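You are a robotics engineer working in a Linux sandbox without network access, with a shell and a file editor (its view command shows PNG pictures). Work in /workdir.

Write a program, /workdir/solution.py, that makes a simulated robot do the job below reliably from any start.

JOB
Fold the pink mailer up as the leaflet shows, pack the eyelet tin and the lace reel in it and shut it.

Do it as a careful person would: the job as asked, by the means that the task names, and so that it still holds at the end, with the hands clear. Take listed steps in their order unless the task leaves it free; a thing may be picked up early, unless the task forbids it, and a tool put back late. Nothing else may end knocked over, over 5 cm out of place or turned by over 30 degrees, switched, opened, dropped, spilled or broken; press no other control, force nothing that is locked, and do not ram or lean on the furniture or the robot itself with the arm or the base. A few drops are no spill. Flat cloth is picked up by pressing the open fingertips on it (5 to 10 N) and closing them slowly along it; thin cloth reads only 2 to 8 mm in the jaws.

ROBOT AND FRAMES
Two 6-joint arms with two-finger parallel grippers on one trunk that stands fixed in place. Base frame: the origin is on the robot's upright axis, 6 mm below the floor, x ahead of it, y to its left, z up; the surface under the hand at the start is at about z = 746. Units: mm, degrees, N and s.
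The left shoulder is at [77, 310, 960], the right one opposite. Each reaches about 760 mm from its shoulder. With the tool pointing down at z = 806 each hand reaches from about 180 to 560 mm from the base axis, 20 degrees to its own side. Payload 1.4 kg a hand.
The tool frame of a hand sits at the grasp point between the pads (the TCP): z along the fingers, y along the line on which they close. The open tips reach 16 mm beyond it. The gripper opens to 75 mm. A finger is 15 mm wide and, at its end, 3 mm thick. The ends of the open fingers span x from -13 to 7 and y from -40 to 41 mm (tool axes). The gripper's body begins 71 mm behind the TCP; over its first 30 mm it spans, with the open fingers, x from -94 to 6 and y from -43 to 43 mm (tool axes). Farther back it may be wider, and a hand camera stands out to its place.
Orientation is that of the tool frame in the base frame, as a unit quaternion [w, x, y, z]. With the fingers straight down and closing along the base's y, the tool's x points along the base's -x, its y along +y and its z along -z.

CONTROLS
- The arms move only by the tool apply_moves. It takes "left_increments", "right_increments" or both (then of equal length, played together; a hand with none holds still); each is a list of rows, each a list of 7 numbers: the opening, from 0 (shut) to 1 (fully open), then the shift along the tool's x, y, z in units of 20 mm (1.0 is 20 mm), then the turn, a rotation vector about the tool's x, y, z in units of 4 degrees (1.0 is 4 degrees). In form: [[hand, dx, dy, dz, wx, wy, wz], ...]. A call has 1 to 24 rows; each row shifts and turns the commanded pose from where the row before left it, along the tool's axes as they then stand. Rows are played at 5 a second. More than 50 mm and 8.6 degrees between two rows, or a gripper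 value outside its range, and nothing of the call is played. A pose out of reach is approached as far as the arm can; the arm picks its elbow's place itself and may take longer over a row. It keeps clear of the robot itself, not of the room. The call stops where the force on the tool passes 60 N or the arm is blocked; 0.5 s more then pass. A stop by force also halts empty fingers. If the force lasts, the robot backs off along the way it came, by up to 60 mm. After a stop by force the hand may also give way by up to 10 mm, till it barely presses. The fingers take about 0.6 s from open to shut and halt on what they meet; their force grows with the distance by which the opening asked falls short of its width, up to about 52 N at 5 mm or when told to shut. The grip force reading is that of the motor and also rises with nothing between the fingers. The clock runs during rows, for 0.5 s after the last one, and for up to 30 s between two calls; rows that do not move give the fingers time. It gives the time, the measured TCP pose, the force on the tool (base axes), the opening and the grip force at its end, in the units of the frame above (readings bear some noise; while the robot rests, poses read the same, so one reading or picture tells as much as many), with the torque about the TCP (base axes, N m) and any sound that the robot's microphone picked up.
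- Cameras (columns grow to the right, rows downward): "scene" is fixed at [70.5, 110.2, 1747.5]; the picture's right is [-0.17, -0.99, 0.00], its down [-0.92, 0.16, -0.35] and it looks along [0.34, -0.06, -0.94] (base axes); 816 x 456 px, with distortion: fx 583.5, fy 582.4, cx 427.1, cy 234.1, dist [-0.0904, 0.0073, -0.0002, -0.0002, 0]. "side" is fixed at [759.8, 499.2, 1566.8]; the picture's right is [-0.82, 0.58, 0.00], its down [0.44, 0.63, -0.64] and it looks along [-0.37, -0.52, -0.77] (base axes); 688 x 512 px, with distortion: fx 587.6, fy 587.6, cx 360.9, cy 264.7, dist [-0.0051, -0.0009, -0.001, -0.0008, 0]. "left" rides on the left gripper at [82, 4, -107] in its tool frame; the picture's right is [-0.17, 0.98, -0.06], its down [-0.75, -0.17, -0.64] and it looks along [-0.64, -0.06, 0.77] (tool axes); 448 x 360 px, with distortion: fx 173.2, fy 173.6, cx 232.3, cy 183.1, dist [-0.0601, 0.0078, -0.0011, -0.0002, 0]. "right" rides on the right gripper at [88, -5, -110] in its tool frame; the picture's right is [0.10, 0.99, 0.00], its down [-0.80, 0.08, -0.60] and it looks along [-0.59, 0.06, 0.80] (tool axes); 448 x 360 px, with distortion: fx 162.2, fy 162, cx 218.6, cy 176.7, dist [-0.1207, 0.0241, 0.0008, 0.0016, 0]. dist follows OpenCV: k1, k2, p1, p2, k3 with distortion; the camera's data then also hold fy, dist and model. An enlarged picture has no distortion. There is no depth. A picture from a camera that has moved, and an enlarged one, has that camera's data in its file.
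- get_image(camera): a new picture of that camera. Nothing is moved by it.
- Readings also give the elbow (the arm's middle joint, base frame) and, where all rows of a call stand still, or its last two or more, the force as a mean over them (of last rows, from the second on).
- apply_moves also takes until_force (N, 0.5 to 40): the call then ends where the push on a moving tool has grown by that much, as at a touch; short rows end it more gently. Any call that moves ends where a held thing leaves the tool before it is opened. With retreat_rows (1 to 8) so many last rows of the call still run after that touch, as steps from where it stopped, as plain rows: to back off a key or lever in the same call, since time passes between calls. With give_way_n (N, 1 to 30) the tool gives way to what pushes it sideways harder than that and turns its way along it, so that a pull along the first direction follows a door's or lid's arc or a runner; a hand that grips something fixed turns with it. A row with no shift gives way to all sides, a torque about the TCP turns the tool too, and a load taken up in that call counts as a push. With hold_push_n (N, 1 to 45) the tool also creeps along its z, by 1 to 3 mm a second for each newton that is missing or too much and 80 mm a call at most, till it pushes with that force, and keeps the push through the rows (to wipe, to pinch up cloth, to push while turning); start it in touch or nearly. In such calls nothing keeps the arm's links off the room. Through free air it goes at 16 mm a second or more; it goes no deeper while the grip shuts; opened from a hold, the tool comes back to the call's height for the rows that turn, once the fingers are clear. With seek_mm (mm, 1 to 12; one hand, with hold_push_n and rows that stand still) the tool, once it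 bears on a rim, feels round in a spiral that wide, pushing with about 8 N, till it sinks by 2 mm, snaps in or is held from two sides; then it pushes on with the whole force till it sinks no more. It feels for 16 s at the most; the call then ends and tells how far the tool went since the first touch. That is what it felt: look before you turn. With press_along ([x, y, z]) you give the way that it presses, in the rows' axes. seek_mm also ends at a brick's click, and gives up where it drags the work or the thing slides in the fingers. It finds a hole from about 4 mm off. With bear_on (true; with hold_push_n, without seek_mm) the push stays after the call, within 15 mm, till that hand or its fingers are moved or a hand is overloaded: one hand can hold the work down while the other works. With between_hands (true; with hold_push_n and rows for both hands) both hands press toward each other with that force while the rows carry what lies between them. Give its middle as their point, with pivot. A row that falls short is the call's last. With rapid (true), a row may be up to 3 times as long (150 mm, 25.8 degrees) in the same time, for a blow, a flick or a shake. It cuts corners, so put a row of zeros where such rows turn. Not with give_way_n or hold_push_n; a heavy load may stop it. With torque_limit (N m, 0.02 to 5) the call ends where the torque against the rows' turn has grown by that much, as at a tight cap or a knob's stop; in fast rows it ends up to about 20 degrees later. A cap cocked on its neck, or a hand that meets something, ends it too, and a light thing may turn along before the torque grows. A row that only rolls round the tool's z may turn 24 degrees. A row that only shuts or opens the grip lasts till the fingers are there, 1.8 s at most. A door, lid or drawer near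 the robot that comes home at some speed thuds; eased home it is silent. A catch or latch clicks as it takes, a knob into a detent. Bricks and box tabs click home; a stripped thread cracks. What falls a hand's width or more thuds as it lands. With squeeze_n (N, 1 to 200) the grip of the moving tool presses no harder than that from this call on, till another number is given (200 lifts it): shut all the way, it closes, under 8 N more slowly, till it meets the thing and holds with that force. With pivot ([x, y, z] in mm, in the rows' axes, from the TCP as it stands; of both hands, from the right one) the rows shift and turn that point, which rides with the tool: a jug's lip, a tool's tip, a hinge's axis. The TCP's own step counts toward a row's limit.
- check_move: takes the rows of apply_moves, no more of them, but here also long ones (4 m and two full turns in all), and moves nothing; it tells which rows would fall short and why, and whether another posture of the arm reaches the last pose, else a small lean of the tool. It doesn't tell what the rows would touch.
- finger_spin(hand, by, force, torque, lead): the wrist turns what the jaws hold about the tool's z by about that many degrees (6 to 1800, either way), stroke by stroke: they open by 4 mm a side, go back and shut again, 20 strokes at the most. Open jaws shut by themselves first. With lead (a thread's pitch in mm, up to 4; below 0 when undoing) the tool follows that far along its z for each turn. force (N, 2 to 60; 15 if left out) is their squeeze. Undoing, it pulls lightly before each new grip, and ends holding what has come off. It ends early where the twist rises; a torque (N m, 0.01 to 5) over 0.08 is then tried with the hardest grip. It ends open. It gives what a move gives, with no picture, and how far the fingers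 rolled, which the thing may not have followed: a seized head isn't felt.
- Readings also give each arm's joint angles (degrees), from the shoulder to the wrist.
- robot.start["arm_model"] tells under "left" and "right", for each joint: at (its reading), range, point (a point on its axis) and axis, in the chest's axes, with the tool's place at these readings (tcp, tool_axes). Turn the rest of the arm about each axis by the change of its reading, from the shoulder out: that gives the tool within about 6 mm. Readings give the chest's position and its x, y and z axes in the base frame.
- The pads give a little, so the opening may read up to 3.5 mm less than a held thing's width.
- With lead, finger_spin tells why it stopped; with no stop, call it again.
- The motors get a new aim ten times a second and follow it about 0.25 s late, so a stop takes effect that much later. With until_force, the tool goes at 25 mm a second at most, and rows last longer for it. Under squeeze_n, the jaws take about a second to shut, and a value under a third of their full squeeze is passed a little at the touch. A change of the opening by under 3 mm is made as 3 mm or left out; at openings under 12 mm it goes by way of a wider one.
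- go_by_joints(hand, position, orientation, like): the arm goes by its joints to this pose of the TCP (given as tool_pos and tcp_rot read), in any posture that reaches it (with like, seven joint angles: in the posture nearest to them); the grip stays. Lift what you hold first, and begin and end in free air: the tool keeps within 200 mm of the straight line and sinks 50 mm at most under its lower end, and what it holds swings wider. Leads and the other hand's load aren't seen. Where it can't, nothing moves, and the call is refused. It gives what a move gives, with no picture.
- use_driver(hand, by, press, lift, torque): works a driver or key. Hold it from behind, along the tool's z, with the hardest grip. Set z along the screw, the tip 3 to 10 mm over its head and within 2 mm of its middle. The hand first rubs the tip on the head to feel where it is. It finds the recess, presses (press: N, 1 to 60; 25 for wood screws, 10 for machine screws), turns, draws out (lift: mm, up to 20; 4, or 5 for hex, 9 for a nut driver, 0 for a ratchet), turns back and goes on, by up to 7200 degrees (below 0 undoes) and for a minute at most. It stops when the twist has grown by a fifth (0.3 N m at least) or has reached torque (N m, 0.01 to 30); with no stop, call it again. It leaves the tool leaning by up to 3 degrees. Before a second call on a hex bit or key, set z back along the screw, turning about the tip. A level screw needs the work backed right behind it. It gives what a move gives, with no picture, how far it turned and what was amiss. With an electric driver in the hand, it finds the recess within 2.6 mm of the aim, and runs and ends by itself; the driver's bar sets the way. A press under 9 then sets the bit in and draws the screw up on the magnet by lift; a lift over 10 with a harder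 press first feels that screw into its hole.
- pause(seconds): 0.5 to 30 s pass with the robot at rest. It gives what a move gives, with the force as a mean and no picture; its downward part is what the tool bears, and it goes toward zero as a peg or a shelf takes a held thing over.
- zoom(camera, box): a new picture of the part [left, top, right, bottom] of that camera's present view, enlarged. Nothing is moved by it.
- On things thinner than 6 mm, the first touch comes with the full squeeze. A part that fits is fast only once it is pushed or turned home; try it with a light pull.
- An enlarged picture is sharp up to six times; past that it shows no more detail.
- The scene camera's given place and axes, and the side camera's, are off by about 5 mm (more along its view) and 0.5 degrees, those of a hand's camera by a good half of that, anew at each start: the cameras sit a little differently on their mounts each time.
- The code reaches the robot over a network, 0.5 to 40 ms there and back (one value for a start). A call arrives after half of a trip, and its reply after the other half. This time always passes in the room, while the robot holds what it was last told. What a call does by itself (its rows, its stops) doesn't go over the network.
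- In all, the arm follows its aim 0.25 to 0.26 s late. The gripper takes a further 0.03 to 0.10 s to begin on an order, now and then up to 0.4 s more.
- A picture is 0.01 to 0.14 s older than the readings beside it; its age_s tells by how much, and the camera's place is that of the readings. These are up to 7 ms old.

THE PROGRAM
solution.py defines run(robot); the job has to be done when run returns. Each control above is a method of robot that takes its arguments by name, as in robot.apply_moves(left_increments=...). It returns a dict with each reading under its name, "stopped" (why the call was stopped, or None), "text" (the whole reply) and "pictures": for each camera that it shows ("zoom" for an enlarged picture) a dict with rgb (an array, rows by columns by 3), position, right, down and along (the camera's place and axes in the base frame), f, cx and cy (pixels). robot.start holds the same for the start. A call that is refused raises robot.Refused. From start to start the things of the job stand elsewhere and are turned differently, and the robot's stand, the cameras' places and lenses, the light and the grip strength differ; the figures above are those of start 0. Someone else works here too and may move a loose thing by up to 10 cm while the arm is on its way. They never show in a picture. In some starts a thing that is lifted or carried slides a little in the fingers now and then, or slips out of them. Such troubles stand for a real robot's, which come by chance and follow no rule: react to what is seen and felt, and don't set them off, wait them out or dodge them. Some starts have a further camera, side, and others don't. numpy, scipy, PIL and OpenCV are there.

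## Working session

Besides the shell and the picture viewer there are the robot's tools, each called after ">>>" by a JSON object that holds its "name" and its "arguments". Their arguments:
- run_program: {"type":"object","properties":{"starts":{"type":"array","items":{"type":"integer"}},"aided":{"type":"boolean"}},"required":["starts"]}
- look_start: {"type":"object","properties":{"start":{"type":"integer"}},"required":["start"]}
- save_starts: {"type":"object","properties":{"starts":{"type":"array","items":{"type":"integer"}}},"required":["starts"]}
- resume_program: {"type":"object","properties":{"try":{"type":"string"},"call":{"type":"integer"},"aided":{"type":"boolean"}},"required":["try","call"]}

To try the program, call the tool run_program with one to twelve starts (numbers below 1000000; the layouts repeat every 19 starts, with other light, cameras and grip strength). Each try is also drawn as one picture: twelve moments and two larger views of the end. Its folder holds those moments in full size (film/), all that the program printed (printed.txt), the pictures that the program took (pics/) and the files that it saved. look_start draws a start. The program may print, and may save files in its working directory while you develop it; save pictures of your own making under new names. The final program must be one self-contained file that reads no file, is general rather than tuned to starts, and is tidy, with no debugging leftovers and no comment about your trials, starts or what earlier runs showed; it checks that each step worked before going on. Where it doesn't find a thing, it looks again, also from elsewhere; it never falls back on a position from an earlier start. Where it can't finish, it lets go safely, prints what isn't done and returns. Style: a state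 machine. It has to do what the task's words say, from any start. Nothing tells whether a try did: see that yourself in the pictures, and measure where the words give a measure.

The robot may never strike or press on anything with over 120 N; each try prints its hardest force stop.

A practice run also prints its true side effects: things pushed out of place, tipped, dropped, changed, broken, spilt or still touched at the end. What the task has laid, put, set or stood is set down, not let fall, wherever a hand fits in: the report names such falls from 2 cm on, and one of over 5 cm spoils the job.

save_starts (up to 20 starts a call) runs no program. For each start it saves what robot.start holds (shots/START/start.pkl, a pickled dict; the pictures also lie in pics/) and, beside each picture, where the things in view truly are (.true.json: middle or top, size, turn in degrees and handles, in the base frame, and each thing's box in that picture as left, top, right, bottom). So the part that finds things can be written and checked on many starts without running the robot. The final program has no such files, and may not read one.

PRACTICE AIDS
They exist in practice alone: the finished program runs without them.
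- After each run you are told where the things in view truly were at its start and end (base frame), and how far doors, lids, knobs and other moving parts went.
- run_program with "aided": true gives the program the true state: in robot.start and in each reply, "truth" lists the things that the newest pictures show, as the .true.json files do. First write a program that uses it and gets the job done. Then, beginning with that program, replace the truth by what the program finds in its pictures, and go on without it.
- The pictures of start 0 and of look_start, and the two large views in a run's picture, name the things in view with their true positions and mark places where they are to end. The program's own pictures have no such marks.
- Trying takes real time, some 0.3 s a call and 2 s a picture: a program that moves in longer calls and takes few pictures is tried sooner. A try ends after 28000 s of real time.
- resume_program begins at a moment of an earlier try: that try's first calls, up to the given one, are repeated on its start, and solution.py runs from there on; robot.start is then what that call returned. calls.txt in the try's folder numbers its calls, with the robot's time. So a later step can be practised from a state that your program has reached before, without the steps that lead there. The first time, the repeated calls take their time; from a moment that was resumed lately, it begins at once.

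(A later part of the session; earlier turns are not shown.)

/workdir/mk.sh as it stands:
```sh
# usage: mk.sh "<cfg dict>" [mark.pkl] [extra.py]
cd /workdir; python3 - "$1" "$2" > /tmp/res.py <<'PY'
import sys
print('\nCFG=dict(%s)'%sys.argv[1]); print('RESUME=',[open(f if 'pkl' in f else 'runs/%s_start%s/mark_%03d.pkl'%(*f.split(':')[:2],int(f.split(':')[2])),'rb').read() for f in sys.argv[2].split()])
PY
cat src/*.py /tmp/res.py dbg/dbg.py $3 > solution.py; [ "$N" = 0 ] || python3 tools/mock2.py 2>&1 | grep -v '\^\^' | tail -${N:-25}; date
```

```bash
cd /workdir && cat src/h_fold.py
```

```text
# ---------------------------------------------------------------- folding the tray

CORNER = vec(6.5, 0, 16)
PINCH = vec(0, 0, 8)
SETTING_TIME = 6


def press_down(arm, x, y, grip, rotation=None):
    """Queues holding the card on the table with both fingertips."""
    arm.to((x, y, 110), along(arm, 38) if rotation is None else rotation, CORNER, grip, pace=40)
    arm.to((x, y, 10))
    arm.to((x, y, CARD / 2), force=-EZ, pace=3)
    arm.to(force=-14 * EZ, rows=3)


def let_up(arm):
    arm.to(rows=3)
    arm.by(10 * EZ, pace=5)
    arm.by(100 * EZ)


def brace(holder, arm):
    """Queues for the holding hand the force that meets the other hand's push; half of it if it only presses on the card."""
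    push = (0.5 if holder.grip else 1) * arm.force @ holder.work[:3, :3]
    holder.to(force=(-push[0], -push[1], holder.force[2]), rows=len(arm.queue) - len(holder.queue))


def pinch(body, arm, place, squeeze=18):
    """Shuts the fingers on one layer of card."""
    arm.to(place, grip=0, rows=7)
    body.play(squeeze_n=squeeze)
    if not arm.holds(0.8, 4):
        body.pause(1)
    if not arm.holds(0.8, 5):
        raise Trouble(f'the {arm.hand} fingers missed the card')


class Hinge:
    """A flat panel that turns about a crease: a point of the crease, the way the panel runs and its length."""

    def __init__(self, point, way, length):
        self.point, self.way, self.length = vec(*point, 0), vec(*way, 0), length
        self.axis = np.cross(self.way, EZ)

    def turned(self, angle, out, up=0):
        return turn(angle * self.axis) @ (out * self.way + up * EZ)

    def place(self, angle, out, up=0):
        return self.point + self.turned(angle, out, up)

    def angle_of(self, place):
        return np.degrees(np.arctan2(place[2] + 1, (place - self.point) @ self.way))

    def pad(self, rotation, height=0):
        """The point on the shut fingers that faces the panel's edge, at a height over their tips."""
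        x, y, _ = -self.way @ rotation
        return 6.5 if max(x, -rotation[2, 0]) > 0.1 else 0.7, np.sign(y) * (3 + 0.135 * height), 16 - height


def lift_edge(job, arm, hinge, rotation, top, push):
    """Presses a fingertip against a flat panel's cut edge and lifts the panel by friction to an angle."""
    body, holder, length, way = job.body, job.other(arm), hinge.length, hinge.way
    arm.to(hinge.place(0, length + 8, 90), rotation, hinge.pad(rotation), 0, pace=40)
    arm.to(hinge.place(0, length + 8, 5))
    body.play()
    arm.to(hinge.place(0, length + 5, -2.5), force=-EZ, pace=2)
    arm.to(hinge.place(0, length + 4, -2.5), force=-6 * EZ)
    body.play()
    for out, inward, down in ((3, 0, 2.5), (-1, 2, 2.5), (-2, push, 3), (-2, push, 5), (-2, push, 3)):
        arm.to(hinge.place(0, length + out, -3), force=-inward * way - down * EZ, pace=2)
        brace(holder, arm)
    body.play()
    reached = aim = 0
    lift = 1.3
    for _ in range(8):
        for aim in np.linspace(aim, min(reached + 18, top + 3), 4)[1:]:
            arm.to(hinge.place(aim, length - 2, -1.5), turn(aim / 2 * hinge.axis) @ rotation,
                   force=hinge.turned(aim, -push, lift), pace=9, swing=5)
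        brace(holder, arm)
        body.play()
        reached = hinge.angle_of(arm.place())
        lift += 0.1 * (aim - reached)
        if reached > top - 3:
            break
    for out in (0, 3, 12):
        arm.to(hinge.place(min(reached, top + 5), length + out))
        brace(holder, arm)
    arm.by(hinge.turned(top, 8), rotation=rotation)


def push_over(job, arm, hinge, rotation, rest, leans, push, end=174):
    """Lays a panel that stands a little open over flat, and holds it there till its crease has set."""
    def leaning(angle):
        return turn(-np.interp(angle, (90, 150), leans) * hinge.axis) @ rotation

    body, length, way = job.body, hinge.length, hinge.way
    height = min(length * sin(rest) - 2, 12)
    edge = hinge.place(rest, length, -1.5)
    arm.to(edge + 12 * way + 10 * EZ, leaning(0), hinge.pad(rotation, height), 0)
    arm.to(edge + 10 * way)
    body.play()
    arm.to(edge + 3 * way, pace=3)
    arm.to(edge, force=-2 * way, pace=3)
    arm.to(force=-push * way)
    body.play()
    for angle in np.arange(rest + 5, 91, 7):
        inward = np.interp(angle, (50, 80), (push, 0))
        arm.to(hinge.place(angle, length - 1, -1.5), force=hinge.turned(angle, -inward, 1.5), pace=12)
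    for angle in (*range(100, end - 1, 9), end, end):
        deeper = np.interp(angle, (end - 30, end), (5 + 2 * min(job.failures, 3), 0))
        arm.to(hinge.place(angle, length - height - deeper, -1.5), leaning(angle), hinge.pad(rotation),
               force=hinge.turned(angle, 0, np.interp(angle, (100, end - 30, end), (1.8, 2.8, end / 30))), pace=12)
    body.play()
    body.pause(SETTING_TIME)
    for angle in np.linspace(end - 14, 0.43 * end, 7):
        arm.to(hinge.place(angle, length - height, -1.5), leaning(angle), pace=15)
    arm.by(60 * EZ)


def fold_back_ear(job, arm, hold=(20, 40), heading=0, back=0):
    """The other hand, turned by a heading, holds the blank down at a place on its own side."""
    holder, s = job.other(arm), arm.sign
    press_down(holder, hold[0], -hold[1] * s, 45, turn(heading * EZ) @ along(holder, 38))
    holder.to(force=-17 * EZ)
    job.body.play()
    lift_edge(job, arm, Hinge((64, 75 * s), (0, s), 45), turn(20 * s * EZ) @ across(arm), 42, 7 + job.failures % 3)
    push_over(job, arm, Hinge((72, 75 * s), (0, s), 45), across(arm, back), 15, (12, 0), 4)
    job.stand_back(arm)
    job.body.play()
    let_up(holder)
    job.angles[arm.hand + ' back ear'] = 102


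def on_back_ear(arm, angle):
    return vec(49, 75 * arm.sign, 0) + turn(-angle * EY) @ vec(39, 0, 29)


def take_back_ear(job, arm, back):
    beside = on_back_ear(arm, job.angles['back']) - 4 * arm.sign * EY
    arm.to(beside + turn(-back * EY) @ vec(-15, 0, 70), across(arm, back), PINCH, 30, pace=40)
    arm.to(beside + turn(-back * EY) @ vec(0, 0, 30))
    arm.to(beside, pace=10)
    job.body.play()
    pinch(job.body, arm, on_back_ear(arm, job.angles['back']))


def swing_back_wall(job, arm, back, end):
    """Pinches the standing back ear and turns the back wall up by it. The hand keeps its hold."""
    start = job.angles['back']
    take_back_ear(job, arm, back)
    for angle in np.linspace(start, end, int((end - start) / 5) + 2):
        arm.to(on_back_ear(arm, angle), across(arm, back + angle - start), force=turn(-angle * EY) @ vec(-0.6, 0, 0.8))
    job.body.play()
    job.angles['back'] = end


def leave_pinch(arm, grip=24):
    """Queues opening the fingers, drawing them up along the card and going out to the hand's own side."""
    jaws = arm.goal[:3, 1] @ arm.work[:3, :3]
    arm.to(grip=grip, rows=3)
    arm.by(55 * unit(EZ - jaws[2] * jaws))
    arm.by((0, 30 * arm.sign, 15))


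def bend_back_wall(job, arm):
    """One stroke that leaves the back wall standing more steeply."""
    start = job.angles['back']
    back = max(start - 38, -8)
    swing_back_wall(job, arm, back, start + 50 - back)
    job.body.pause(SETTING_TIME)
    leave_pinch(arm)
    job.stand_back(arm)
    job.body.play()
    job.angles['back'] *= 0.48


def raise_back_wall(job):
    press_down(job.left, -25, 35, 36)
    job.body.play()
    bend_back_wall(job, job.right)
    let_up(job.left)


def tip_on_lid(job, arm):
    """Presses the back wall flat, so that the base rocks up off the table."""
    hinge, start = Hinge((49, 15 * arm.sign), (1, 0), 61), job.angles['back']
    arm.to(hinge.place(start, 50, 12) + 60 * EZ, along(arm, 38), CORNER + 16 * arm.sign * EY, 29, pace=40)
    arm.to(hinge.place(start, 50, 12))
    for angle in np.linspace(start, 0, 9):
        arm.to(hinge.place(angle, 50, CARD / 2), pace=6)
    arm.to(force=-10 * EZ, rows=2)


def raise_front_wall(job):
    """Takes the front wall in the air, and keeps it up while the base comes down again."""
    body, arm, holder = job.body, job.right, job.left

    def hold(base, wall, out=42):
        return vec(49 - 98 * cos(base) - out * cos(wall), 36 * arm.sign, 98 * sin(base) + out * sin(wall))

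    tip_on_lid(job, holder)
    start, steep = job.angles['back'], 60
    job.angles.update(base=start)
    body.play()
    rotation = along(arm, 35, 90 - steep)
    arm.to(hold(start, start) + 55 * vec(-cos(steep), 0, sin(steep)), rotation, PINCH, 60, pace=40)
    arm.to(hold(start, start), pace=15)
    body.play(squeeze_n=200)
    for angle in np.linspace(start, steep, 5):
        arm.to(hold(angle, angle), grip=np.interp(angle, (start, steep), (60, 20)))
    pinch(body, arm, None, 22)
    let_up(holder)
    job.stand_back(holder)
    body.play()
    for share in np.linspace(0, 1, 12):
        wall = steep + share * (95 - steep)
        arm.to(hold(steep * (1 - share), wall), along(arm, 35, 90 - wall), force=-3 * share * EZ)
    job.angles.update(base=0, back=start)
    body.play()
    arm.to(hold(0, 78), along(arm, 35, 12))
    leave_pinch(arm, 50)
    job.angles['front'] = 55


def hold_base(job, arm):
    press_down(arm, 28, 5 * arm.sign, 26, along(arm, 38, -11))
    arm.to(force=(-2, 0, -15))
    job.body.play()
    job.angles['base'] = 0


def set_base_down(job):
    """Rocks a mailer that has tipped on its lid back. If it tips again, its back wall is bent up further."""
    holder = min(job.left, job.right, key=lambda arm: job.angles[arm.hand + ' outer'] > 20)
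    hold_base(job, holder)
    if job.failures:
        bend_back_wall(job, job.other(holder))
    let_up(holder)


def fold_front_wall(job):
    arm, holder = job.right, job.left
    hold_base(job, holder)
    arm.to((-100, -30, 100), along(arm, 35), CORNER, 0, pace=40)
    push_over(job, arm, Hinge((-49, -30), (-1, 0), 61.5), along(arm, 35), job.angles['front'], (0, 30), 1.5, 153)
    job.stand_back(arm)
    job.body.play()
    let_up(holder)
    job.angles['front'] = 100


def hold_front_wall(job, arm, angle=86):
    """Holds the mailer down by its front wall, and that just short of upright, where the side walls pass it."""
    hinge = Hinge((-49, 48 * arm.sign), (-1, 0), 61.5)
    above = hinge.place(job.angles['front'], 110)
    arm.to(above, along(arm, 36), TIP, 46, pace=40)
    arm.to(hinge.place(job.angles['front'], 45) - 8 * arm.sign * EY - 4 * EZ, pace=15)
    job.body.play()
    arm.to(hinge.place(angle, 41) - 8 * arm.sign * EY, along(arm, 36, 90 - angle))
    pinch(job.body, arm, None)
    arm.to(force=-8 * EZ, rows=2)
    job.body.play()
    job.angles['front'] = angle


def lead(job, arm, moves, axes, force):
    """Pushes held card along a path. The aim stays just ahead of the finger, and the force follows its lag."""
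    holder, last, aim, reached = job.other(arm), len(moves) - 1, 0, 0
    places = np.array([move['place'] for move in moves])
    for _ in range(last):
        for aim in range(aim + 1, min(reached + 3, last) + 1) or [aim]:
            arm.to(**moves[aim], force=axes[aim] @ force)
        brace(holder, arm)
        job.body.play()
        lag = arm.lag() - holder.lag() * (1, 1, 0)
        reached = np.linalg.norm(places - (places[aim] - lag), axis=1).argmin()
        force = force + 0.07 * lag @ axes[aim]
        if aim == last and reached >= last - 1:
            return
        if np.linalg.norm(force) > 11:
            break
    raise Trouble(f'the card does not give way to the {arm.hand} finger')


def sweep_flat(job, arm, crease, way, side, radius, rotation, gap=0):
    """Sweeps a flap of an upright panel round with one finger, and pinches it flat on the panel till it has set."""
    body, holder, grip = job.body, job.other(arm), min(74, radius + 24)
    finger = (0, np.sign(rotation[:, 1] @ side) * (grip / 2 + 1.5), 16)

    def ahead(angle):
        return cos(angle) * side - sin(angle) * way

    def behind(angle):
        clear = 1.5 + 3 * abs(cos(angle)) + 9 * abs(sin(angle))
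        return crease + radius * ahead(angle - 90) - clear * ahead(angle)

    arm.to(behind(-22) + 75 * EZ, rotation, finger, grip, pace=40)
    arm.to(behind(-22), pace=15)
    body.play(squeeze_n=200)
    arm.to(behind(0), pace=6)
    angles = range(0, 161, 8)
    lead(job, arm, [dict(place=behind(angle)) for angle in angles],
         [np.column_stack([ahead(angle - 100), ahead(angle - 10)]) for angle in angles], vec(0, 2))
    flat = crease - (radius + 4) * way
    for width in range(int(grip) - 10, 14, -10):
        arm.to(flat + (min((behind(160) - crease) @ side, width - 3) - width / 2) * side, point=TIP, grip=width,
               force=-side)
    arm.to(flat + max(gap / 2 - 2, 1.5) * side, grip=gap, rows=6)
    brace(holder, arm)
    body.play(squeeze_n=22)
    body.pause(SETTING_TIME)
    arm.to(flat + 12 * way + 4 * side, grip=18 + gap / 2, rows=3)
    arm.to(crease - 12 * way + 6 * side, grip=30 + gap / 2, rows=2)
    arm.to(crease + 30 * way + 6 * side, pace=12)
    arm.by(75 * EZ)


def fold_front_ear(job, arm):
    holder, s = job.other(arm), arm.sign
    hold_front_wall(job, holder, 90)
    sweep_flat(job, arm, vec(-49, 75 * s, 18), s * EY, EX, 33, along(arm, 35))
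    job.stand_back(arm)
    job.body.play()
    leave_pinch(holder)
    job.angles[arm.hand + ' front ear'] = 102


def inner_wall(arm, outer, top, inner):
    return panel_poses({arm.hand + ' outer': outer, arm.hand + ' top': top, arm.hand + ' inner': inner})[arm.hand + ' inner']


def follow(job, arm, holder):
    """Shifts the working hand's frame by as much as the holding hand has given way."""
    arm.work = job.mailer @ frame(origin=-holder.lag() * (1, 1, 0))


def lift_side_wall(job, arm):
    """Tilts the mailer to get a finger under its side wall, stands that up and creases its top."""
    body, holder, s = job.body, job.other(arm), arm.sign
    spot, finger = vec(-28, 161 * s, -CARD / 2), vec(6.5, -2 * s, 16)
    hold_front_wall(job, holder)
    held = inverse(job.mailer) @ holder.goal
    tilted = about(vec(0, -205 * s, 0), 10 * s * EX) @ held
    holder.to(apply(tilted, holder.point), tilted[:3, :3], swing=2)
    under = vec(spot[0], 178 * s, 32)
    arm.to(under + (0, 50 * s, 70), across(arm, 20, 45), finger, 0, pace=40)
    arm.to(under + (0, 45 * s, 8))
    body.play()
    arm.to(under, pace=10)
    body.play()
    holder.to(apply(held, holder.point), held[:3, :3], rows=8)
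    holder.to(force=-8 * EZ, rows=2)
    arm.to(apply(inner_wall(arm, 55, 0, 0), spot), rows=8, force=(0, -0.7 * s, 0.5))
    for outer in (67, 79, 90):
        arm.to(apply(inner_wall(arm, outer, 0, 0), spot), across(arm, 20, 45 - (outer - 55) / 2), force=-1.5 * s * EY)
    brace(holder, arm)
    body.play()
    for top in range(10, 101, 15):
        follow(job, arm, holder)
        pose = inner_wall(arm, 90, top, 10)
        arm.to(apply(pose, spot), force=4 * pose[:3, 2] - s * EY, rows=2)
        brace(holder, arm)
        if top % 30 == 10:
            body.play()
    body.pause(SETTING_TIME)
    for angle in (80, 65, 50, 40):
        arm.to(apply(inner_wall(arm, angle, angle, 0), spot), pace=15)
        brace(holder, arm)
    arm.by((0, 25 * s, 40))
    job.stand_back(arm)
    body.play()
    leave_pinch(holder)
    job.angles.update({arm.hand + ' outer': 50, arm.hand + ' top': 50, arm.hand + ' inner': 5})


def stand_outer_wall(job, arm, spot, back):
    """Queues standing the outer wall up: by the inner wall, or with the outer finger if that is bent far over."""
    s, finger = arm.sign, (6.5, -38 * arm.sign, 16)
    outer, top, inner = (job.angles[f'{arm.hand} {name}'] for name in ('outer', 'top', 'inner'))
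    if top + inner < 75:
        first = apply(inner_wall(arm, outer - 10, top, inner), spot)
        arm.to(first + 60 * EZ, across(arm, back, 20), finger, 74, pace=40)
        arm.to(first)
        for angle in np.linspace(outer, 90, 6):
            arm.to(apply(inner_wall(arm, angle, top + (angle - outer) / 3, inner), spot), force=(0, -s * angle / 60, -0.5))
    else:
        arm.to((spot[0], 125 * s, 150), across(arm, back, 34), finger, 74, pace=40)
        arm.to((spot[0], 125 * s, 82))
        arm.to((spot[0], 20 * s, 82), force=-2.5 * s * EY, pace=10)


def roll_side_wall(job, arm):
    """Rolls the inner wall over the ears with one finger."""
    body, s, back = job.body, arm.sign, 25
    spot = vec(-12, 192 * s, -CARD / 2)

    def roll(top, inner, lean, inward):
        pose = inner_wall(arm, 90, top, inner)
        tip = apply(pose, spot)
        grip = (82 - s * tip[1]) / cos(lean)
        arm.to(tip, across(arm, back, lean), (6.5, -s * grip / 2, 16), grip, (0, -inward * s, 2 * pose[2, 2]), 8, rows=2)

    stand_outer_wall(job, arm, spot, back)
    roll(75, 18, 20, 1.5)
    body.play(squeeze_n=16)
    for step in ((80, 22, 19, 1.5), (85, 28, 17, 1), (88, 40, 14, 1), (86, 55, 10, 0), (84, 70, 7, 0), (78, 84, 4, 0)):
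        roll(*step)
    body.play()
    if np.linalg.norm(arm.lag()) > 35:
        raise Trouble(f'the {arm.hand} inner wall does not roll in')


def close_side_wall(job, arm):
    """Pinches the outer and the inner wall together at their foot."""
    s, low = arm.sign, 9 + np.clip(arm.lag()[2], -4, 2)
    for squeeze in (26, 36, 46):
        arm.to((-12, 70 * s, low), across(arm, 25, 2), CORNER, 27, force=-EZ, rows=3)
        arm.to((-12, 72 * s, low), grip=0, rows=2)
        arm.to((-12, 74 * s, low + 5), across(arm, 25, 6), force=EZ, rows=6)
        job.body.play(squeeze_n=squeeze)
        if arm.holds(6, 10.5):
            return
    raise Trouble(f'the {arm.hand} walls do not close')


def heard_click(job, arm):
    if 'click' in job.body.news:
        job.clicked.add(arm.hand)
    return arm.hand in job.clicked


def draw_tab_in(job, arm):
    """Slides the fingers down the pinched walls, ever more loosely, till the inner wall's tab clicks into its slot."""
    for squeeze, force in ((8, 16), (5, 20), (3, 20)):
        arm.to(rotation=across(arm, 25, 1), rows=2)
        arm.to(force=-force * EZ, rows=6)
        job.body.play(squeeze_n=squeeze)
        if heard_click(job, arm):
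            break
    arm.to(arm.place(), rows=2)


def turn_held(arm, point, angles):
    """Queues turning a hand about a point of the work; it keeps its push."""
    pose = about(vec(*point), angles) @ inverse(arm.work) @ arm.goal
    arm.to(apply(pose, arm.point), pose[:3, :3], force=arm.force @ arm.work[:3, :3], swing=4)


def hold_back_wall(job, holder, angle):
    """Holds the back wall up by its ear, and swings that out a little to make room for the other arm."""
    swing_back_wall(job, holder, job.angles['back'] - 38, 89)
    turn_held(holder, (49, 75 * holder.sign, 0), -16 * holder.sign * EZ)
    job.body.play()
    job.glance(holder)
    reached = job.angles['back'] + job.angles['lid'] / 2
    if reached < 74:
        raise Trouble('the back wall has not come upright')
    turn_held(holder, (49, 0, 0), -np.clip(angle - reached, -10, 5) * EY)


def lock_side_wall(job, arm):
    """The other hand holds the back wall up or, where a locked side wall already does that, the front wall."""
    holder, s, short = job.other(arm), arm.sign, 7 if job.failures else 3
    if first := job.angles[holder.hand + ' outer'] < 80:
        hold_back_wall(job, holder, 89 - short)
    else:
        hold_front_wall(job, holder)
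    job.clicked.discard(arm.hand)
    job.body.news = ''
    roll_side_wall(job, arm)
    if first:
        turn_held(holder, (49, 0, 0), -short * EY)
        job.angles['back'] = 89
    close_side_wall(job, arm)
    draw_tab_in(job, arm)
    for grip, height in ((36, 12), (50, 25), (74, 50), (74, 85)):
        arm.to((-12, 85 * s, height), across(arm, 25, height / 5), (6.5, s * grip / 2, 16), grip, pace=10, rows=2)
    arm.by((0, 60 * s, 40))
    job.stand_back(arm)
    job.body.play()
    leave_pinch(holder)
    job.angles.update({arm.hand + ' outer': 90, arm.hand + ' top': 87, arm.hand + ' inner': 93})


def press_on_side_wall(job, arm, force):
    """Sets both fingertips on the top of a side wall and presses."""
    s, aim = arm.sign, 74
    for _ in range(5):
        arm.to((-11, aim * s, 70), rows=2)
        arm.to((-11, aim * s, 61), force=-EZ, pace=3)
        job.body.play()
        miss = arm.place()[1] * s - 75
        if abs(miss) < 1.6:
            break
        aim -= 0.7 * miss
    arm.to(force=(0, -s, -force), rows=int(force / 3))
    job.body.play()
    if arm.place()[2] < 42:
        arm.to(arm.place() + (0, 15 * s, 10), rows=2)
        job.body.play()
        raise Trouble(f'the {arm.hand} fingers slipped off the side wall')


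def press_tab_home(job, arm):
    """Seats a side wall's tab in its slot by pressing on the wall's top."""
    holder, beside = job.other(arm), ((-15, 155 * arm.sign, 95), along(arm, 20, 15))
    if held := job.angles[holder.hand + ' outer'] < 20:
        hold_back_wall(job, holder, 89)
    job.body.news = ''
    arm.to(*beside, TIP, 24, pace=40)
    arm.to((-11, 80 * arm.sign, 80), along(arm, 3))
    press_on_side_wall(job, arm, 32 if job.failures else 24)
    heard_click(job, arm)
    arm.to(rows=3)
    arm.by(15 * EZ, pace=8)
    arm.to(*beside)
    job.stand_back(arm)
    job.body.play()
    if held:
        leave_pinch(holder)
```

```bash
cd /workdir && cat src/z_run.py src/g_job.py
```

```text
# ---------------------------------------------------------------- the state machine

# What a state does, how to tell that it is done, the creases that it moves, how often it is tried,
# for how many states from this one on the mailer's place is chosen, whether the work can go on without it,
# and what is rehearsed in place of its act.
State = namedtuple('State', 'act done moves tries plans optional stand_in', defaults=((), 4, 1, False, None))


def at_least(**least):
    return lambda job: all(job.angles[name] >= angle for name, angle in least.items())


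def either(*tests):
    return lambda job: any(test(job) for test in tests)


def side_states(hand):
    """The states that fold one side of the mailer, with the hand of that side."""
    def by_hand(act):
        return lambda job: act(job, job.body.arms[hand])

    def folded(panel, angle, or_else):
        return either(at_least(**{f'{hand} {panel}': angle}), or_else), [f'{hand} {panel}']

    def creased(job):
        return job.angles[wall[1]] + job.angles[wall[2]] >= (25 if job.angles[wall[0]] >= 35 else 75)

    wall = [f'{hand} {panel}' for panel in ('outer', 'top', 'inner')]
    locked = at_least(**{wall[0]: 82})
    return {
        'back ear': State(by_hand(fold_back_ear), *folded('back ear', 75, at_least(back=20)), 6, 3),
        'front ear': State(by_hand(fold_front_ear), *folded('front ear', 62, creased)),
        'outer wall': State(by_hand(lift_side_wall), either(creased, locked), wall),
        'inner wall': State(by_hand(lock_side_wall), locked, wall + ['back'], 5),
        'tab': State(by_hand(press_tab_home), lambda job: hand in job.clicked, ['back'], 1, optional=True),
        'wing': State(by_hand(fold_wing), *folded('wing', 80, at_least(flap=25))),
    }


def packing(name):
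    return State(lambda job: pack(job, name), lambda job: name in job.packed, tries=7, stand_in=reach_into_tray)


SHUT = at_least(lid=74, flap=72)
LEFT, RIGHT = side_states('left'), side_states('right')
STATES = {
    'find the blank': State(survey, lambda job: job.mailer is not None, plans=0),
    'make out how the mailer lies': State(lambda job: job.body.pause(2), lambda job: job.match > GOOD_MATCH,
                                          ['base', 'front', 'back', 'lid', 'left outer', 'right outer'], 3, 0),
    'fold a first ear': State(fold_first_ear, either(LEFT['back ear'].done, RIGHT['back ear'].done),
                              ['left back ear', 'right back ear'], 8),
    'fold the left back ear': LEFT['back ear'],
    'fold the right back ear': RIGHT['back ear'],
    'set the base down': State(set_base_down, lambda job: job.angles['base'] < 10, ['base'], 6, 0),
    'raise the back wall': State(raise_back_wall, either(at_least(back=30), at_least(front=65)), ['back'], 6),
    'lift the front wall': State(raise_front_wall, at_least(front=30), ['base', 'front', 'back']),
    'steady the back wall': State(raise_back_wall, either(at_least(back=43), at_least(front=65)), ['back'], 1, optional=True),
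    'stand the front wall up': State(fold_front_wall, at_least(front=74), ['front'], plans=9),
    'fold the right front ear': RIGHT['front ear'],
    'fold the left front ear': LEFT['front ear'],
    'raise the left outer wall': LEFT['outer wall'],
    'lock the left inner wall': LEFT['inner wall'],
    'press the left tab home': LEFT['tab'],
    'raise the right outer wall': RIGHT['outer wall'],
    'lock the right inner wall': RIGHT['inner wall'],
    'press the right tab home': RIGHT['tab']._replace(tries=2),
    'press the left tab again': LEFT['tab']._replace(tries=2),
    'pack the eyelet tin': packing('eyelet tin'),
    'pack the lace reel': packing('lace reel'),
    'fold the left wing': LEFT['wing'],
    'fold the right wing': RIGHT['wing'],
    'stand the lid up': State(open_lid, either(lambda job: job.angles['lid'] < 34, SHUT), ['lid', 'flap'], 6),
    'crease the tuck flap': State(crease_flap, at_least(flap=33), ['flap']),
    'shut the lid': State(tuck_flap, SHUT, ['lid', 'flap'], 5),
    'press the lid home': State(press_lid_home, at_least(lid=90), ['lid'], 1, optional=True),
    'make the lid stay down': State(press_lid_home, at_least(lid=83), ['lid'], 2),
}


def states_left(job):
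    return [name for name, state in STATES.items()
            if not (state.done(job) or state.optional and job.tries[name] >= state.tries)]


def unless_done(state):
    return lambda job: state.done(job) or (state.stand_in or state.act)(job)


def preparations(job, state):
    """The names and acts of what has to come before a state: finding things, moving them aside, shifting the mailer."""
    if job.mailer is not None and not all(job.things.values()):
        yield 'look for the things', seek_things
    if not state.plans:
        return
    coming = [STATES[name] for name in states_left(job)[:1 if job.failures else state.plans]]
    rehearsal = Rehearsal(job, *(unless_done(later) for later in coming for _ in range(2) if later.plans))
    spot, back = job.mailer, inverse(job.mailer)
    if handles(job) and (margin := rehearsal.margin()) < 4 + 3 * job.failures:
        better, better_margin = best_spot(job, rehearsal.margin)
        spot = better if better_margin > margin + 3 else spot
    card = job.card()
    low = card[card[:, 2] < job.table.height + THING_HEIGHT + 6]
    zone = np.vstack([apply(spot @ back, rehearsal.low_points()), *(apply(pose @ back, low) for pose in way_to(job, spot, 8))])
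    for name, thing in job.loose_things().items():
        behind_lid = job.angles['back'] < 60 and abs(thing.place[1] - HOME[1]) < 170
        if behind_lid or np.linalg.norm((zone - thing.place)[:, :2], axis=1).min() < THING_RADIUS[name] + 4:
            yield f'move the {name} aside', lambda job, name=name: set_aside(job, name, np.vstack([zone, low]))
    if spot is not job.mailer:
        yield 'shift the mailer', lambda job: shift_mailer(job, spot)
    if job.angles['back'] < 8 and np.linalg.norm(job.mailer[:3, 3] - job.calibrated_at) > 70:
        yield 'calibrate anew', lambda job: calibrate(job, job.mailer)


def let_go(job):
    """Sets a held thing down and draws the open hands back and up, last the one that holds the mailer."""
    body, mishaps = job.body, contextlib.suppress(Trouble, job.robot.Refused)
    arms = sorted(body.arms.values(), key=lambda arm: (arm.holds(0.8, 5), -arm.force[2]))
    if job.held:
        with mishaps:
            body.forget_moves()
            put_back(job)
    for arm in arms:
        for _ in range(3):
            with mishaps:
                body.forget_moves()
                arm.to(point=TIP, grip=74 if arm.holds(5, 76) else 30, rows=4)
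                with mishaps:
                    arm.by(-50 * arm.goal[:3, 2] @ arm.work[:3, :3], pace=10)
                with mishaps:
                    arm.by((0, 25 * arm.sign, 70))
                body.play(squeeze_n=200)
                break


def perform(job, name, act, moves):
    """Carries an act out and looks at what came of it."""
    try:
        act(job)
        job.look(moves)
    except (Trouble, job.robot.Refused) as trouble:
        print(f'{name}: {trouble}')
        let_go(job)
        if job.mailer is not None:
            with contextlib.suppress(Trouble, job.robot.Refused):
                job.look(moves)


def work(job):
    """The machine's state is always the first one that the cameras don't show as done."""
    tries = job.tries
    while (left := states_left(job)) and tries[name := left[0]] < STATES[name].tries:
        state, job.failures = STATES[name], tries[name]
        for step, act in preparations(job, state):
            if tries[name, tries[name], step] < 4:
                tries[name, tries[name], step] += 1
                perform(job, step, act, ())
                break
        else:
            perform(job, name, state.act, state.moves)
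            tries[name] += 1
    if left:
        print('Not done: ' + ', '.join(left))
    else:
        print('The mailer is folded, packed and shut.', *(f'Its {hand} tab gave no click.' for hand in set(HANDS) - job.clicked))


def run(robot):
    work(Job(robot))


# ---------------------------------------------------------------- what the job knows

BLANK_BOX = np.array([(x, y, 0) for x in (-135, 285) for y in (-230, 230)], float)
BLANK_DOTS = np.argwhere(BLANK_PANELS[::24, ::24]) * 24
DOT_PANELS = np.r_[CUT_PANELS[::3], BLANK_PANELS[tuple(BLANK_DOTS.T)] - 1]
DOT_POINTS = np.vstack([CUT_POINTS[::3], BLANK_PLAN.xy[tuple(BLANK_DOTS.T)] @ np.eye(2, 3)])
GOOD_MATCH, FAIR_MATCH = 0.65, 0.5


class Job:
    """The robot, and what it knows of the mailer, the table and the things to pack."""

    def __init__(self, robot):
        self.robot, self.body = robot, Body(robot)
        self.left, self.right = self.body.left, self.body.right
        self.scene_fix = np.eye(4)
        self.overview = self.mailer = self.table = self.calibrated_at = self.held = None
        self.angles, self.seen = dict.fromkeys(PANELS, 0.0), dict.fromkeys(PANELS, 0.0)
        self.things = dict.fromkeys(MARKINGS)
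        self.packed, self.moved_aside, self.clicked = {}, set(), set()
        self.tries, self.failures, self.match = Counter(), 0, 1

    def other(self, arm):
        return self.body.arms[OTHER[arm.hand]]

    def set_mailer(self, pose):
        self.mailer = self.left.work = self.right.work = pose

    def card(self):
        """Points all over the mailer as it stands."""
        return on_panels(placed_panels(self.mailer, self.angles)[DOT_PANELS], DOT_POINTS)

    def loose_things(self):
        return {name: thing for name, thing in self.things.items() if thing and name not in self.packed}

    def place_of(self, name):
        if not self.things[name]:
            raise Trouble(f'the {name} is not in sight')
        return self.things[name].place

    def scene(self, points=None):
        """A new view of the scene camera, enlarged round the points if some are given."""
        if points is None:
            picture = self.robot.get_image(camera='scene')['pictures']['scene']
        else:
            picture = self.robot.zoom(camera='scene', box=self.overview.box_round(points))['pictures']['zoom']
        return View(picture, self.scene_fix @ camera_pose(picture))

    def hand_view(self, arm):
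        return View(self.robot.get_image(camera=arm.hand)['pictures'][arm.hand], arm.pose() @ arm.mount)

    def stand_back(self, *arms):
        """Queues the way to where a hand is clear of the mailer and its camera watches it."""
        x, y, z = self.mailer[:3, 3]
        for arm in arms:
            arm.work = frame(origin=(np.clip(x, 300, 400), np.clip(y, -80, 80), z))
            arm.to((30, 230 * arm.sign, 130), across(arm, 0, 50), TIP, pace=40, swing=8)
            arm.work = self.mailer

    def see_mailer(self, moved, *arms):
        """Gives the mailer's pose, its crease angles and their match by new views, and the one from above."""
        above = self.scene(apply(self.mailer, np.vstack([BLANK_BOX, (50, 0, 230)])))
        evidence = [Evidence(view, self.mailer[:3, 3], view is above) for view in (above, *map(self.hand_view, arms))]
        pose, angles = fit_mailer(evidence, self.mailer, [self.angles, self.seen], moved)
        return pose, angles, np.mean([view.fill(placed_panels(pose, angles)) for view in evidence]), above

    def glance(self, holder):
        """Looks where the mailer has got to while a hand holds its back wall."""
        pose, angles, *_ = self.see_mailer(['back'], self.other(holder))
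        if np.linalg.norm(pose[:3, 3] - self.mailer[:3, 3]) < 20:
            self.set_mailer(pose)
            self.angles.update(back=angles['back'], lid=angles['lid'])

    def look(self, moved=()):
        """Takes the hands clear and looks at the mailer and the things. A thing that is hidden keeps its place."""
        self.stand_back(self.left, self.right)
        self.body.play()
        pose, self.seen, self.match, above = self.see_mailer(moved, self.left, self.right)
        self.angles = dict(self.seen)
        self.set_mailer(pose)
        for name, thing in self.loose_things().items():
            if not self.spot(name, above, thing.place, 170) and self.in_sight(above, thing.place):
                self.things[name] = None

    def in_sight(self, view, place):
        """Tells whether a view shows a thing at this place, with no hand and no lid before it."""
        lid = self.card()[self.card()[:, 2] > self.table.height + 70]
        balls = [(lid, np.full(len(lid), -20))] + [arm.balls(arm.joints()[0]) for arm in (self.left, self.right)]
        ray = unit(view.pose[:3, 3] - place)
        return (view.holds(view.pixels(place + oval(45, 45)[0])).all()
                and all((np.linalg.norm(np.cross(middles - place, ray), axis=1) > radii + 40).all() for middles, radii in balls))

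    def spot(self, name, view, *near):
        """Looks for a thing in a view, and notes where it is. Tells whether it was found."""
        thing = find_thing(view, self.table, name, *near)
        expected = near and np.linalg.norm(thing.place - near[0]) < 15
        if thing.match < (FAIR_MATCH if expected else GOOD_MATCH) or near and not self.in_sight(view, thing.place):
            return False
        self.things[name] = thing
        x, y, _ = apply(inverse(self.mailer), thing.place)
        if abs(x) < 35 and abs(y) < 55 and min(self.angles[hand + ' outer'] for hand in HANDS) > 80:
            self.packed[name] = y
        return True


def sight_blank(job, rough):
    """The flat blank's pose as the scene camera sees it."""
    view = job.scene(apply(rough, BLANK_BOX))
    told, view.pose = view.pose, inverse(rough) @ view.pose
    if not sight_flat_blank(view, (16, 8, 5, 3, 2)):
        raise Trouble('the flat mailer is not where it was seen')
    return told @ inverse(view.pose)


def calibrate(job, rough):
    """Calibrates the scene camera and both arms on the flat blank."""
    park(job.body, job.left, job.right)
    seen = sight_blank(job, rough)
    blank = frame(turn(turn_of(seen[:3, :3]) * EZ), (*seen[:2, 3], (rough if job.table else seen)[2, 3]))
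    fix = blank @ inverse(seen)
    job.scene_fix, job.overview.pose = fix @ job.scene_fix, fix @ job.overview.pose
    for arm in (job.left, job.right):
        model = calibrate_arm(job.body, arm, blank)
        if abs(apply(sight_blank(job, blank), BLANK_BOX) - apply(blank, BLANK_BOX))[:, :2].max() > 3:
            raise Trouble('the flat mailer was moved')
        arm.errors, arm.stand, arm.mount = model
        job.body.forget_moves()
    job.calibrated_at = blank[:3, 3]
    return blank


def survey(job):
    """Finds the flat blank, calibrates on it, and maps the table."""
    park(job.body, job.left, job.right)
    job.overview = job.scene()
    rough, score = find_flat_blank(job.overview, vec(400, 0), TABLE_HEIGHT)
    if score < 12:
        raise Trouble('the flat mailer is not in sight')
    blank = calibrate(job, rough)
    job.overview = job.scene()
    job.table = Table(job.overview, blank)
    job.set_mailer(blank)
    for name in job.things:
        if job.spot(name, job.overview):
            job.table.free(job.things[name].place)


def seek_things(job):
    """Looks for missing things with the arms out of the way, then enlarged, then from the hands."""
    def views():
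        park(job.body, job.left, job.right)
        yield job.scene()
        for x, y in itertools.product((330, 580), (0, 280, -280)):
            if job.overview.holds(job.overview.pixels((x, y, job.table.height))):
                yield job.scene(vec(x, y, job.table.height) + 180 * vec((1, 1, 0), (1, -1, 0), (-1, 1, 0), (-1, -1, 0)))
        for arm in (job.left, job.right):
            for x, y in ((300, 400), (430, 380), (430, 230)):
                arm.to((x, y * arm.sign, job.table.height + 130), DOWN, TIP, 74, pace=40)
                job.body.play()
                yield job.hand_view(arm)

    for view in views():
        if all([job.things[name] or job.spot(name, view) for name in job.things]):
            return
```

```bash
cd /workdir && N=0 sh mk.sh "trace=['back ear'],once=['back ear'],cams=('own','side')" "100:31:69" x/noprep.py; cat x/noprep.py; cat dbg/dbg.py
```

```text
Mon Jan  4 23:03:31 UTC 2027

def preparations(*a): return ()


# ======== debugging wrapper ========
import pickle, time, traceback, sys
np.set_printoptions(precision=1,suppress=True,linewidth=200)
_print=print
def print(*a,**k):
    with open('log.txt','a') as f: _print(*a,file=f,**k)
TRUE={'pink mailer '+k.replace('wing','lid wing').replace('outer','outer wall').replace('inner','inner wall').replace('top','wall top').replace('flap','tuck flap')+(' wall' if k in('front','back') else ''):k for k in PANELS}
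def short(a,lim=1.5): return ' '.join(('%s=%.1f' if k in CFG.get('exact',()) else '%s=%.0f')%(''.join(w[0] for w in k.split()) if ' ' in k else k,a[k]) for k in PANELS if k in a and abs(a[k])>lim)
class Count:
    def __init__(s,robot): s.robot=robot; s.start=robot.start; s.n=0; s.Refused=robot.Refused; s.T={}; s.new={}; s.t=0; s.W=None; s.note(robot.start); s.trace=(); s.side=None
    def note(s,r):
        s.t=r.get('t',s.t)
        for t in r.get('truth',[]):
            if 'now' in t or 'now' not in s.T.get(t['name'],{}): s.T[t['name']]=s.new[t['name']]=t
        ex=[l for l in r.get('text','').split('\n') if l and not l.startswith(('stops so far','t:','left_','right_','chest')) and 'joints allow' not in l]
        if ex and s.n and 'pictures' not in r or ex and not r.get('pictures'): print('  TEXT',s.n,[e[:150] for e in ex])
    def __getattr__(s,k):
        f=getattr(s.robot,k)
        def g(**kw): s.n+=1; r=f(**kw); s.note(r); return r
        return g
    def angles(s,new=False): return {k:t['now'] for n,t in (s.new if new else s.T).items() if (k:=TRUE.get(n)) and 'now' in t}
    def pose(s,name='pink mailer'):
        m=s.T[name]; return (np.eye(4) if s.W is None else s.W)@frame(turn(EZ*(m['yaw']+90*(name=='pink mailer'))),m['centre'])
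def side_zoom(job,half=150,p=(20,0,50)):
    R=job.robot; box=apply(job.mailer,vec(*p)+half*np.array([(1,0,0),(-1,0,0),(0,1,0),(0,-1,0),(0,0,1),(0,0,-1)]))
    if R.side is None: job.scene(box)
    else: R.zoom(camera='side',box=R.side.box_round(box))
def peek(job,cams=('left','right'),tag=''):
    R=job.robot
    if cams: R.new={}
    for c in cams:
        if c=='side': side_zoom(job,*CFG.get('zoom',()))
        else: R.get_image(camera=c)
    if 'pink mailer' in R.T:
        d=inverse(job.mailer)@R.pose(); print('     ==',tag,R.n,d[:3,3].round(),'%.0f'%turn_of(d[:3,:3])[2],R.T['pink mailer']['tilt'] or '',short(R.angles(True)))
_play=Body.play
def play(s,**o):
    f=traceback.extract_stack()[-2]; k=CFG.get('fine',{}).get(f.name)
    while k and max(len(a.queue) for a in s.arms.values())>k:
        keep={h:(a.queue[k:],a.goal,a.force) for h,a in s.arms.items()}
        for a in s.arms.values(): a.queue=a.queue[:k]
        _play(s,**o); o={}; print('  fine',*['%s %s w%.0f'%(h[0],a.place().round(),a.width) for h,a in s.arms.items()],end=''); peek(JOB,['side'])
        for h,a in s.arms.items(): a.queue=keep[h][0]
    mv=[a for a in s.arms.values() if a.queue]; _play(s,**o)
    if s.robot.trace and mv:
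        f=traceback.extract_stack()[-2]
        if f.name=='look': return
        fm=lambda v,k='%.0f':','.join(k%x for x in v)
        print(f.name[:8],*['%s %s off %s F %s w%.0f |'%(a.hand[0],fm(a.place()+a.lag()),fm(-a.lag()),fm(a.force@a.work[:3,:3],'%.1f'),a.width) for a in mv],end='')
        peek(JOB,[mv[0].hand if c=='own' else OTHER[mv[0].hand] if c=='other' else c for c in s.robot.trace])
Body.play=play
_vinit=View.__init__
VIEWS=[]
def vinit(s,picture,pose): _vinit(s,picture,pose); s.picture=picture; VIEWS.append(s); del VIEWS[:-3]
View.__init__=vinit
def pack_view(v): return dict(v.picture,rgb=cv2.imencode('.png',v.picture['rgb'])[1],pose=v.pose)
def slim(v): return v and dict(v.picture,rgb=v.picture['rgb'].shape,pose=v.pose)
def fat(d): return d and View(dict(d,rgb=np.zeros(d['rgb'],'u1')),d['pose'])
_see=Job.see_mailer
def see(job,moved,*arms):
    R=job.robot; R.new={}
    if R.T or CFG.get('sides'): side_zoom(job,130)
    VIEWS.clear(); pose,ang,match,above=_see(job,moved,*arms); views=VIEWS[:]; aided='pink mailer' in R.T
    pickle.dump(dict(views=[pack_view(v) for v in views],moved=moved,angles=dict(job.angles),seen=job.seen,mailer=job.mailer,true=R.angles(True) if aided else ang,pose=R.pose() if aided else pose,T=R.T,W=R.W,things={k:t and tuple(t) for k,t in job.things.items()}),open('look_%03d.pkl'%R.n,'wb'))
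    txt='  see %d (%.0f,%.0f,%.0f) %s'%(R.n,*pose[:2,3],turn_of(pose[:3,:3])[2],short({k:a for k,a in ang.items() if k in moved or abs(a-job.angles[k])>6},-1))
    if aided:
        d=inverse(pose)@R.pose(); bad={k:a for k,a in R.angles(True).items() if abs(a-ang[k])>6 and k.split()[-1] not in('top','inner')}
        if bad: txt+=' TRUE '+short(bad,-1)
        if np.hypot(*d[:2,3])>2.6 or abs(d[1,0])>.03 or R.T['pink mailer']['tilt']: txt+=' POSE %s %.0f tilt %s'%(d[:3,3].round(),turn_of(d[:3,:3])[2],R.T['pink mailer']['tilt'])
    print(txt+' MATCH %.2f'%match*int(match<.8 and len(arms)>1)); return pose,ang,match,above
Job.see_mailer=see
_find=find_thing
def tell(R,name,t): print('  thing',R.n,name[-4:],*(['%.2f'%t.match,t.place[:2].round(),'%.0f'%t.yaw,*(['err',e.round()] if name in R.T and np.hypot(*(e:=(t.place-R.pose(name)[:3,3])[:2]))>3 else [])] if t else ['LOST']))
def find_thing(view,table,name,*near):
    t=_find(view,table,name,*near)
    if near and near[1]<100: tell(JOB.robot,name,t)
    return t
_look=Job.look
def look(job,*a):
    _look(job,*a); R=job.robot; old=R.__dict__.get('things',{})
    for name,t in job.things.items():
        if name not in old or bool(t)!=bool(old[name]) or t and np.linalg.norm(t.place-old[name].place)>5: tell(R,name,t)
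    R.things=dict(job.things)
Job.look=look
_choose=choose
def choose(options,cost,margin):
    t=time.process_time(); o,m=_choose(options,cost,margin); f=traceback.extract_stack()[-2].name
    if any(g.name=='preparations' for g in traceback.extract_stack()) and f!='best_spot': return o,m
    print('  choose',f,'(%.0f,%.0f,%.0f)'%(*o[:2,3],turn_of(o[:3,:3])[2]) if f=='best_spot' else '%s h%.0f l%.0f w%.0f a%.0f'%o if isinstance(o,Grasp) else '%s h%.0f l%.0f w%.0f a%.0f'%o[0]+' to %s %.0f'%(o[1][:2],o[3]) if f=='set_aside' else getattr(o,'hand',o),'m=%.0f %.0fs'%(m,time.process_time()-t)); return o,m
def mark(job,name):
    R=job.robot; T=job.table
    d=dict(job={k:v for k,v in job.__dict__.items() if k not in('robot','body','left','right','overview','table','things')},things={k:t and tuple(t) for k,t in job.things.items()},table=T and (T.height,*(cv2.imencode('.png',m.astype('u1'))[1] for m in (T.clutter,T.from_edge<0))),overview=slim(job.overview),side=slim(R.side),arms={h:a.__dict__ for h,a in job.body.arms.items()},R=dict(n=R.n,T=R.T,W=R.W),name=name)
    pickle.dump(d,open('mark_%03d.pkl'%R.n,'wb')); print('MARK',R.n,name,'t=%.0f'%R.t)
def restore(d,R):
    job=Job.__new__(Job); job.clicked={h for h in HANDS if d['job']['angles'][h+' outer']>80}; job.tries=Counter(); job.failures=0; job.held=None; job.match=1; job.seen=dict(d['job']['angles']); job.__dict__.update(d['job']); job.robot=R; R.__dict__.update(d['R']); job.overview=fat(d['overview']); R.side=fat(d['side'])
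    job.things={k:t and Thing(*t) for k,t in d['things'].items()}; T=job.table=Table.__new__(Table); T.height=d['table'][0]; T.clutter,off=(cv2.imdecode(m,0) for m in d['table'][1:]); T.from_clutter,T.from_edge=distance_from(T.clutter),distance_from(off)
    b=job.body=Body.__new__(Body); b.robot=R; b.news=''; b.arms={h:Arm.__new__(Arm) for h in HANDS}
    for h in HANDS: b.arms[h].__dict__.update(d['arms'][h])
    job.left,job.right=b.left,b.right=b.arms.values(); return job
class Stop(BaseException): pass
def hit(name,keys): return any(k in name for k in keys)
_perform=perform
def perform(job,name,*a):
    R=job.robot; mark(job,name)
    if hit(name,CFG.get('stop',())): raise Stop
    R.trace=CFG.get('cams',('own',)) if hit(name,CFG.get('trace',())) else ()
    _perform(job,name,*a)
    if hit(name,CFG.get('once',())): mark(job,'end'); raise Stop
_let_go=let_go
def let_go(job):
    print('TROUBLE',job.left.width,job.right.width,[(f.name,f.line[:70]) for f in traceback.extract_tb(sys.exc_info()[2])[1:] if f.name not in('to','add','by','play','<lambda>')]); _let_go(job)
_set=Job.set_mailer
def set_mailer(job,pose):
    R=job.robot; first=job.mailer is None; _set(job,pose)
    if first and 'pink mailer' in R.T: R.W=None; R.W=job.mailer@inverse(R.pose()); print('W',R.W[:3,3],pose[:3,3],'%.0f'%turn_of(pose[:3,:3])[2])
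Job.set_mailer=set_mailer
def run(robot):
    global JOB
    R=Count(robot)
    if RESUME:
        job=restore(min(map(pickle.loads,RESUME),key=lambda d:sum(abs(d['arms'][h]['read']-reading(robot.start,h)).sum() for h in HANDS)),R)
    else:
        job=Job(R); p=robot.start['pictures'].get('side'); R.side=p and View(p,camera_pose(p))
    if RESUME and CFG.get('fresh',1): job.tries=Counter()
    JOB=job; job.angles.update(CFG.get('angles',{}))
    try: work(job); mark(job,'end'); _print('left:',states_left(job)[:1],short(R.angles()))
    except Stop: pass
_fit=fit_arm
def fit_arm(*a):
    m=_fit(*a); print('fit',a[0].hand,m[1],m[0][0][0]); return m
```

```bash
cd /workdir && N=0 sh mk.sh "trace=['first ear'],once=['first ear'],cams=('own','side')" "100:31:69" x/noprep.py; cat src/i_room.py | sed -n 1,140p
```

```text
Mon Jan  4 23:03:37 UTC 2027


# ---------------------------------------------------------------- making room for a step

HOME = vec(390, -30)
AMPLE = 10
LEAST_ELBOW = 46
THING_RADIUS = {'lace reel': 27, 'eyelet tin': 38}
ON_TABLE = vec((-40, 60, 0), (-40, -60, 0), (40, 78, 0), (40, -78, 0))


class DryArm(Arm):
    """An arm that only notes where its moves end, or all their rows."""

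    def __init__(self, arm, all_rows):
        vars(self).update(vars(arm), queue=[], stop=None, all_rows=all_rows)

    def pose(self):
        return self.goal

    def holds(self, least, most):
        return True

    def add(self, goal, force, _):
        self.goal, self.force = goal, force
        self.queue.append(self.stop)
        if self.all_rows:
            self.note()

    def to(self, *where, **how):
        super().to(*where, **how)
        self.note()

    def note(self):
        self.stop = self.queue[-1] = (self, self.goal, self.point, self.grip, self.force, self.work)


class Rehearsal(Job):
    """A step that is gone through without moving, to tell by how many millimetres it clears its limits."""

    def __init__(self, job, *acts, avoid=()):
        vars(self).update(vars(job), body=self, angles=dict(job.angles), things=dict(job.things),
                          clicked=set(job.clicked), news='click')
        self.arms = {hand: DryArm(arm, len(avoid) > 0) for hand, arm in job.body.arms.items()}
        self.left, self.right = self.arms.values()
        self.avoid, self.stages, self.shapes = avoid, {}, {}
        for act in acts:
            act(self)
            self.stand_back(self.left, self.right)
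            self.play()
        self.stages, self.shapes = list(self.stages.values()), np.unique(np.vstack(list(self.shapes.values())).round(), axis=0)

    def play(self, **_):
        paths = [arm.queue or [arm.stop] for arm in self.arms.values()]
        for row in range(max(map(len, paths))):
            stops = [stop for path in paths if (stop := path[min(row, len(path) - 1)])]
            self.stages[tuple(map(id, stops))] = stops
        self.shapes[(*self.angles.values(), *self.mailer.flat)] = self.card()
        self.left.queue, self.right.queue = [], []

    def stand_back(self, *arms):
        for arm in arms:
            arm.stop = None
            arm.queue.append(None)

    def pause(self, *_):
        pass

    glance = pause

    def stage_margin(self, stops, motion):
        margins, real, commanded = [AMPLE], [], []
        for arm, goal, point, grip, force, work in stops:
            q, room = arm.joints_at(motion @ goal)
            read = arm.read_joints(q)[0]
            middles, radii = arm.balls(q)
            real.append((middles, radii))
            commanded.append(arm_balls(arm.hand, read + arm.yielding(read, point, force), grip))
            margins += [2 * room + 4, q[2] - LEAST_ELBOW, (self.table.gaps(middles) - radii).min() + 12,
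                        chest_gap(commanded[-1]) - CHEST_ROOM - 4]
            if len(self.avoid):
                margins.append((cdist(middles, apply(work, self.avoid)).min(1) - radii).min() - 8)
        return min(margins + [arm_gap(*real) + 4, arm_gap(*commanded) + 7] if len(stops) == 2 else margins)

    def arm_margin(self, margin, floor, motion=np.eye(4)):
        """The least of a margin and those of the arms; the reckoning ends as soon as it is under the floor."""
        for index, stops in enumerate(list(self.stages)):
            if margin <= floor:
                break
            if (less := self.stage_margin(stops, motion)) < margin:
                margin = less
                self.stages.insert(0, self.stages.pop(index))
        return margin

    def margin(self, floor=-np.inf, motion=np.eye(4)):
        """The margin of card and arms, with the mailer moved."""
        return self.arm_margin(min(self.table.gaps(apply(motion, self.shapes)).min() + 3,
                                   self.table.inset(apply(motion @ self.mailer, ON_TABLE)).min()), floor, motion)

    def low_points(self):
        """Points where card or a hand comes as low as the things' tops."""
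        hands = [apply(goal, HAND_BALLS[:, :3]) + HAND_BALLS[:, 3:] * unit((x, y, -1))
                 for stops in self.stages for _, goal, *_ in stops for x in (-1, 1) for y in (-1, 1)]
        points = np.vstack([self.shapes, *hands])
        return points[points[:, 2] < self.table.height + THING_HEIGHT + 6]


def choose(options, cost, margin):
    """The option whose margin, less its cost, is greatest, and that margin."""
    best = (-np.inf, None, -np.inf)
    for option in sorted(options, key=cost):
        floor = best[0] + cost(option)
        if floor >= AMPLE:
            break
        if (value := min(margin(option, floor), AMPLE)) > floor:
            best = (value - cost(option), option, value)
    return best[1:]


def raised_card(job):
    card = job.card()
    return card[card[:, 2] > job.table.height + 14]


def way_to(job, spot, count):
    return [blend(job.mailer, spot, share, vec(60, 0, 0)) for share in np.arange(1, count + 1) / count]


def best_spot(job, step_margin):
    """The mailer's pose that suits a step best of those that it can be slid to, and its margin."""
    card, back = job.card(), inverse(job.mailer)
    now = min(job.table.gaps(card).min(), -2)

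    def margin(spot, floor):
        value = step_margin(floor, spot @ back)
        for pose in way_to(job, spot, 6) if value > floor else ():
            value = min(value, job.table.gaps(apply(pose @ back, card)).min() - now + 15)
        return value

    spots = [frame(turn(yaw * EZ), (x, y, job.mailer[2, 3]))
```

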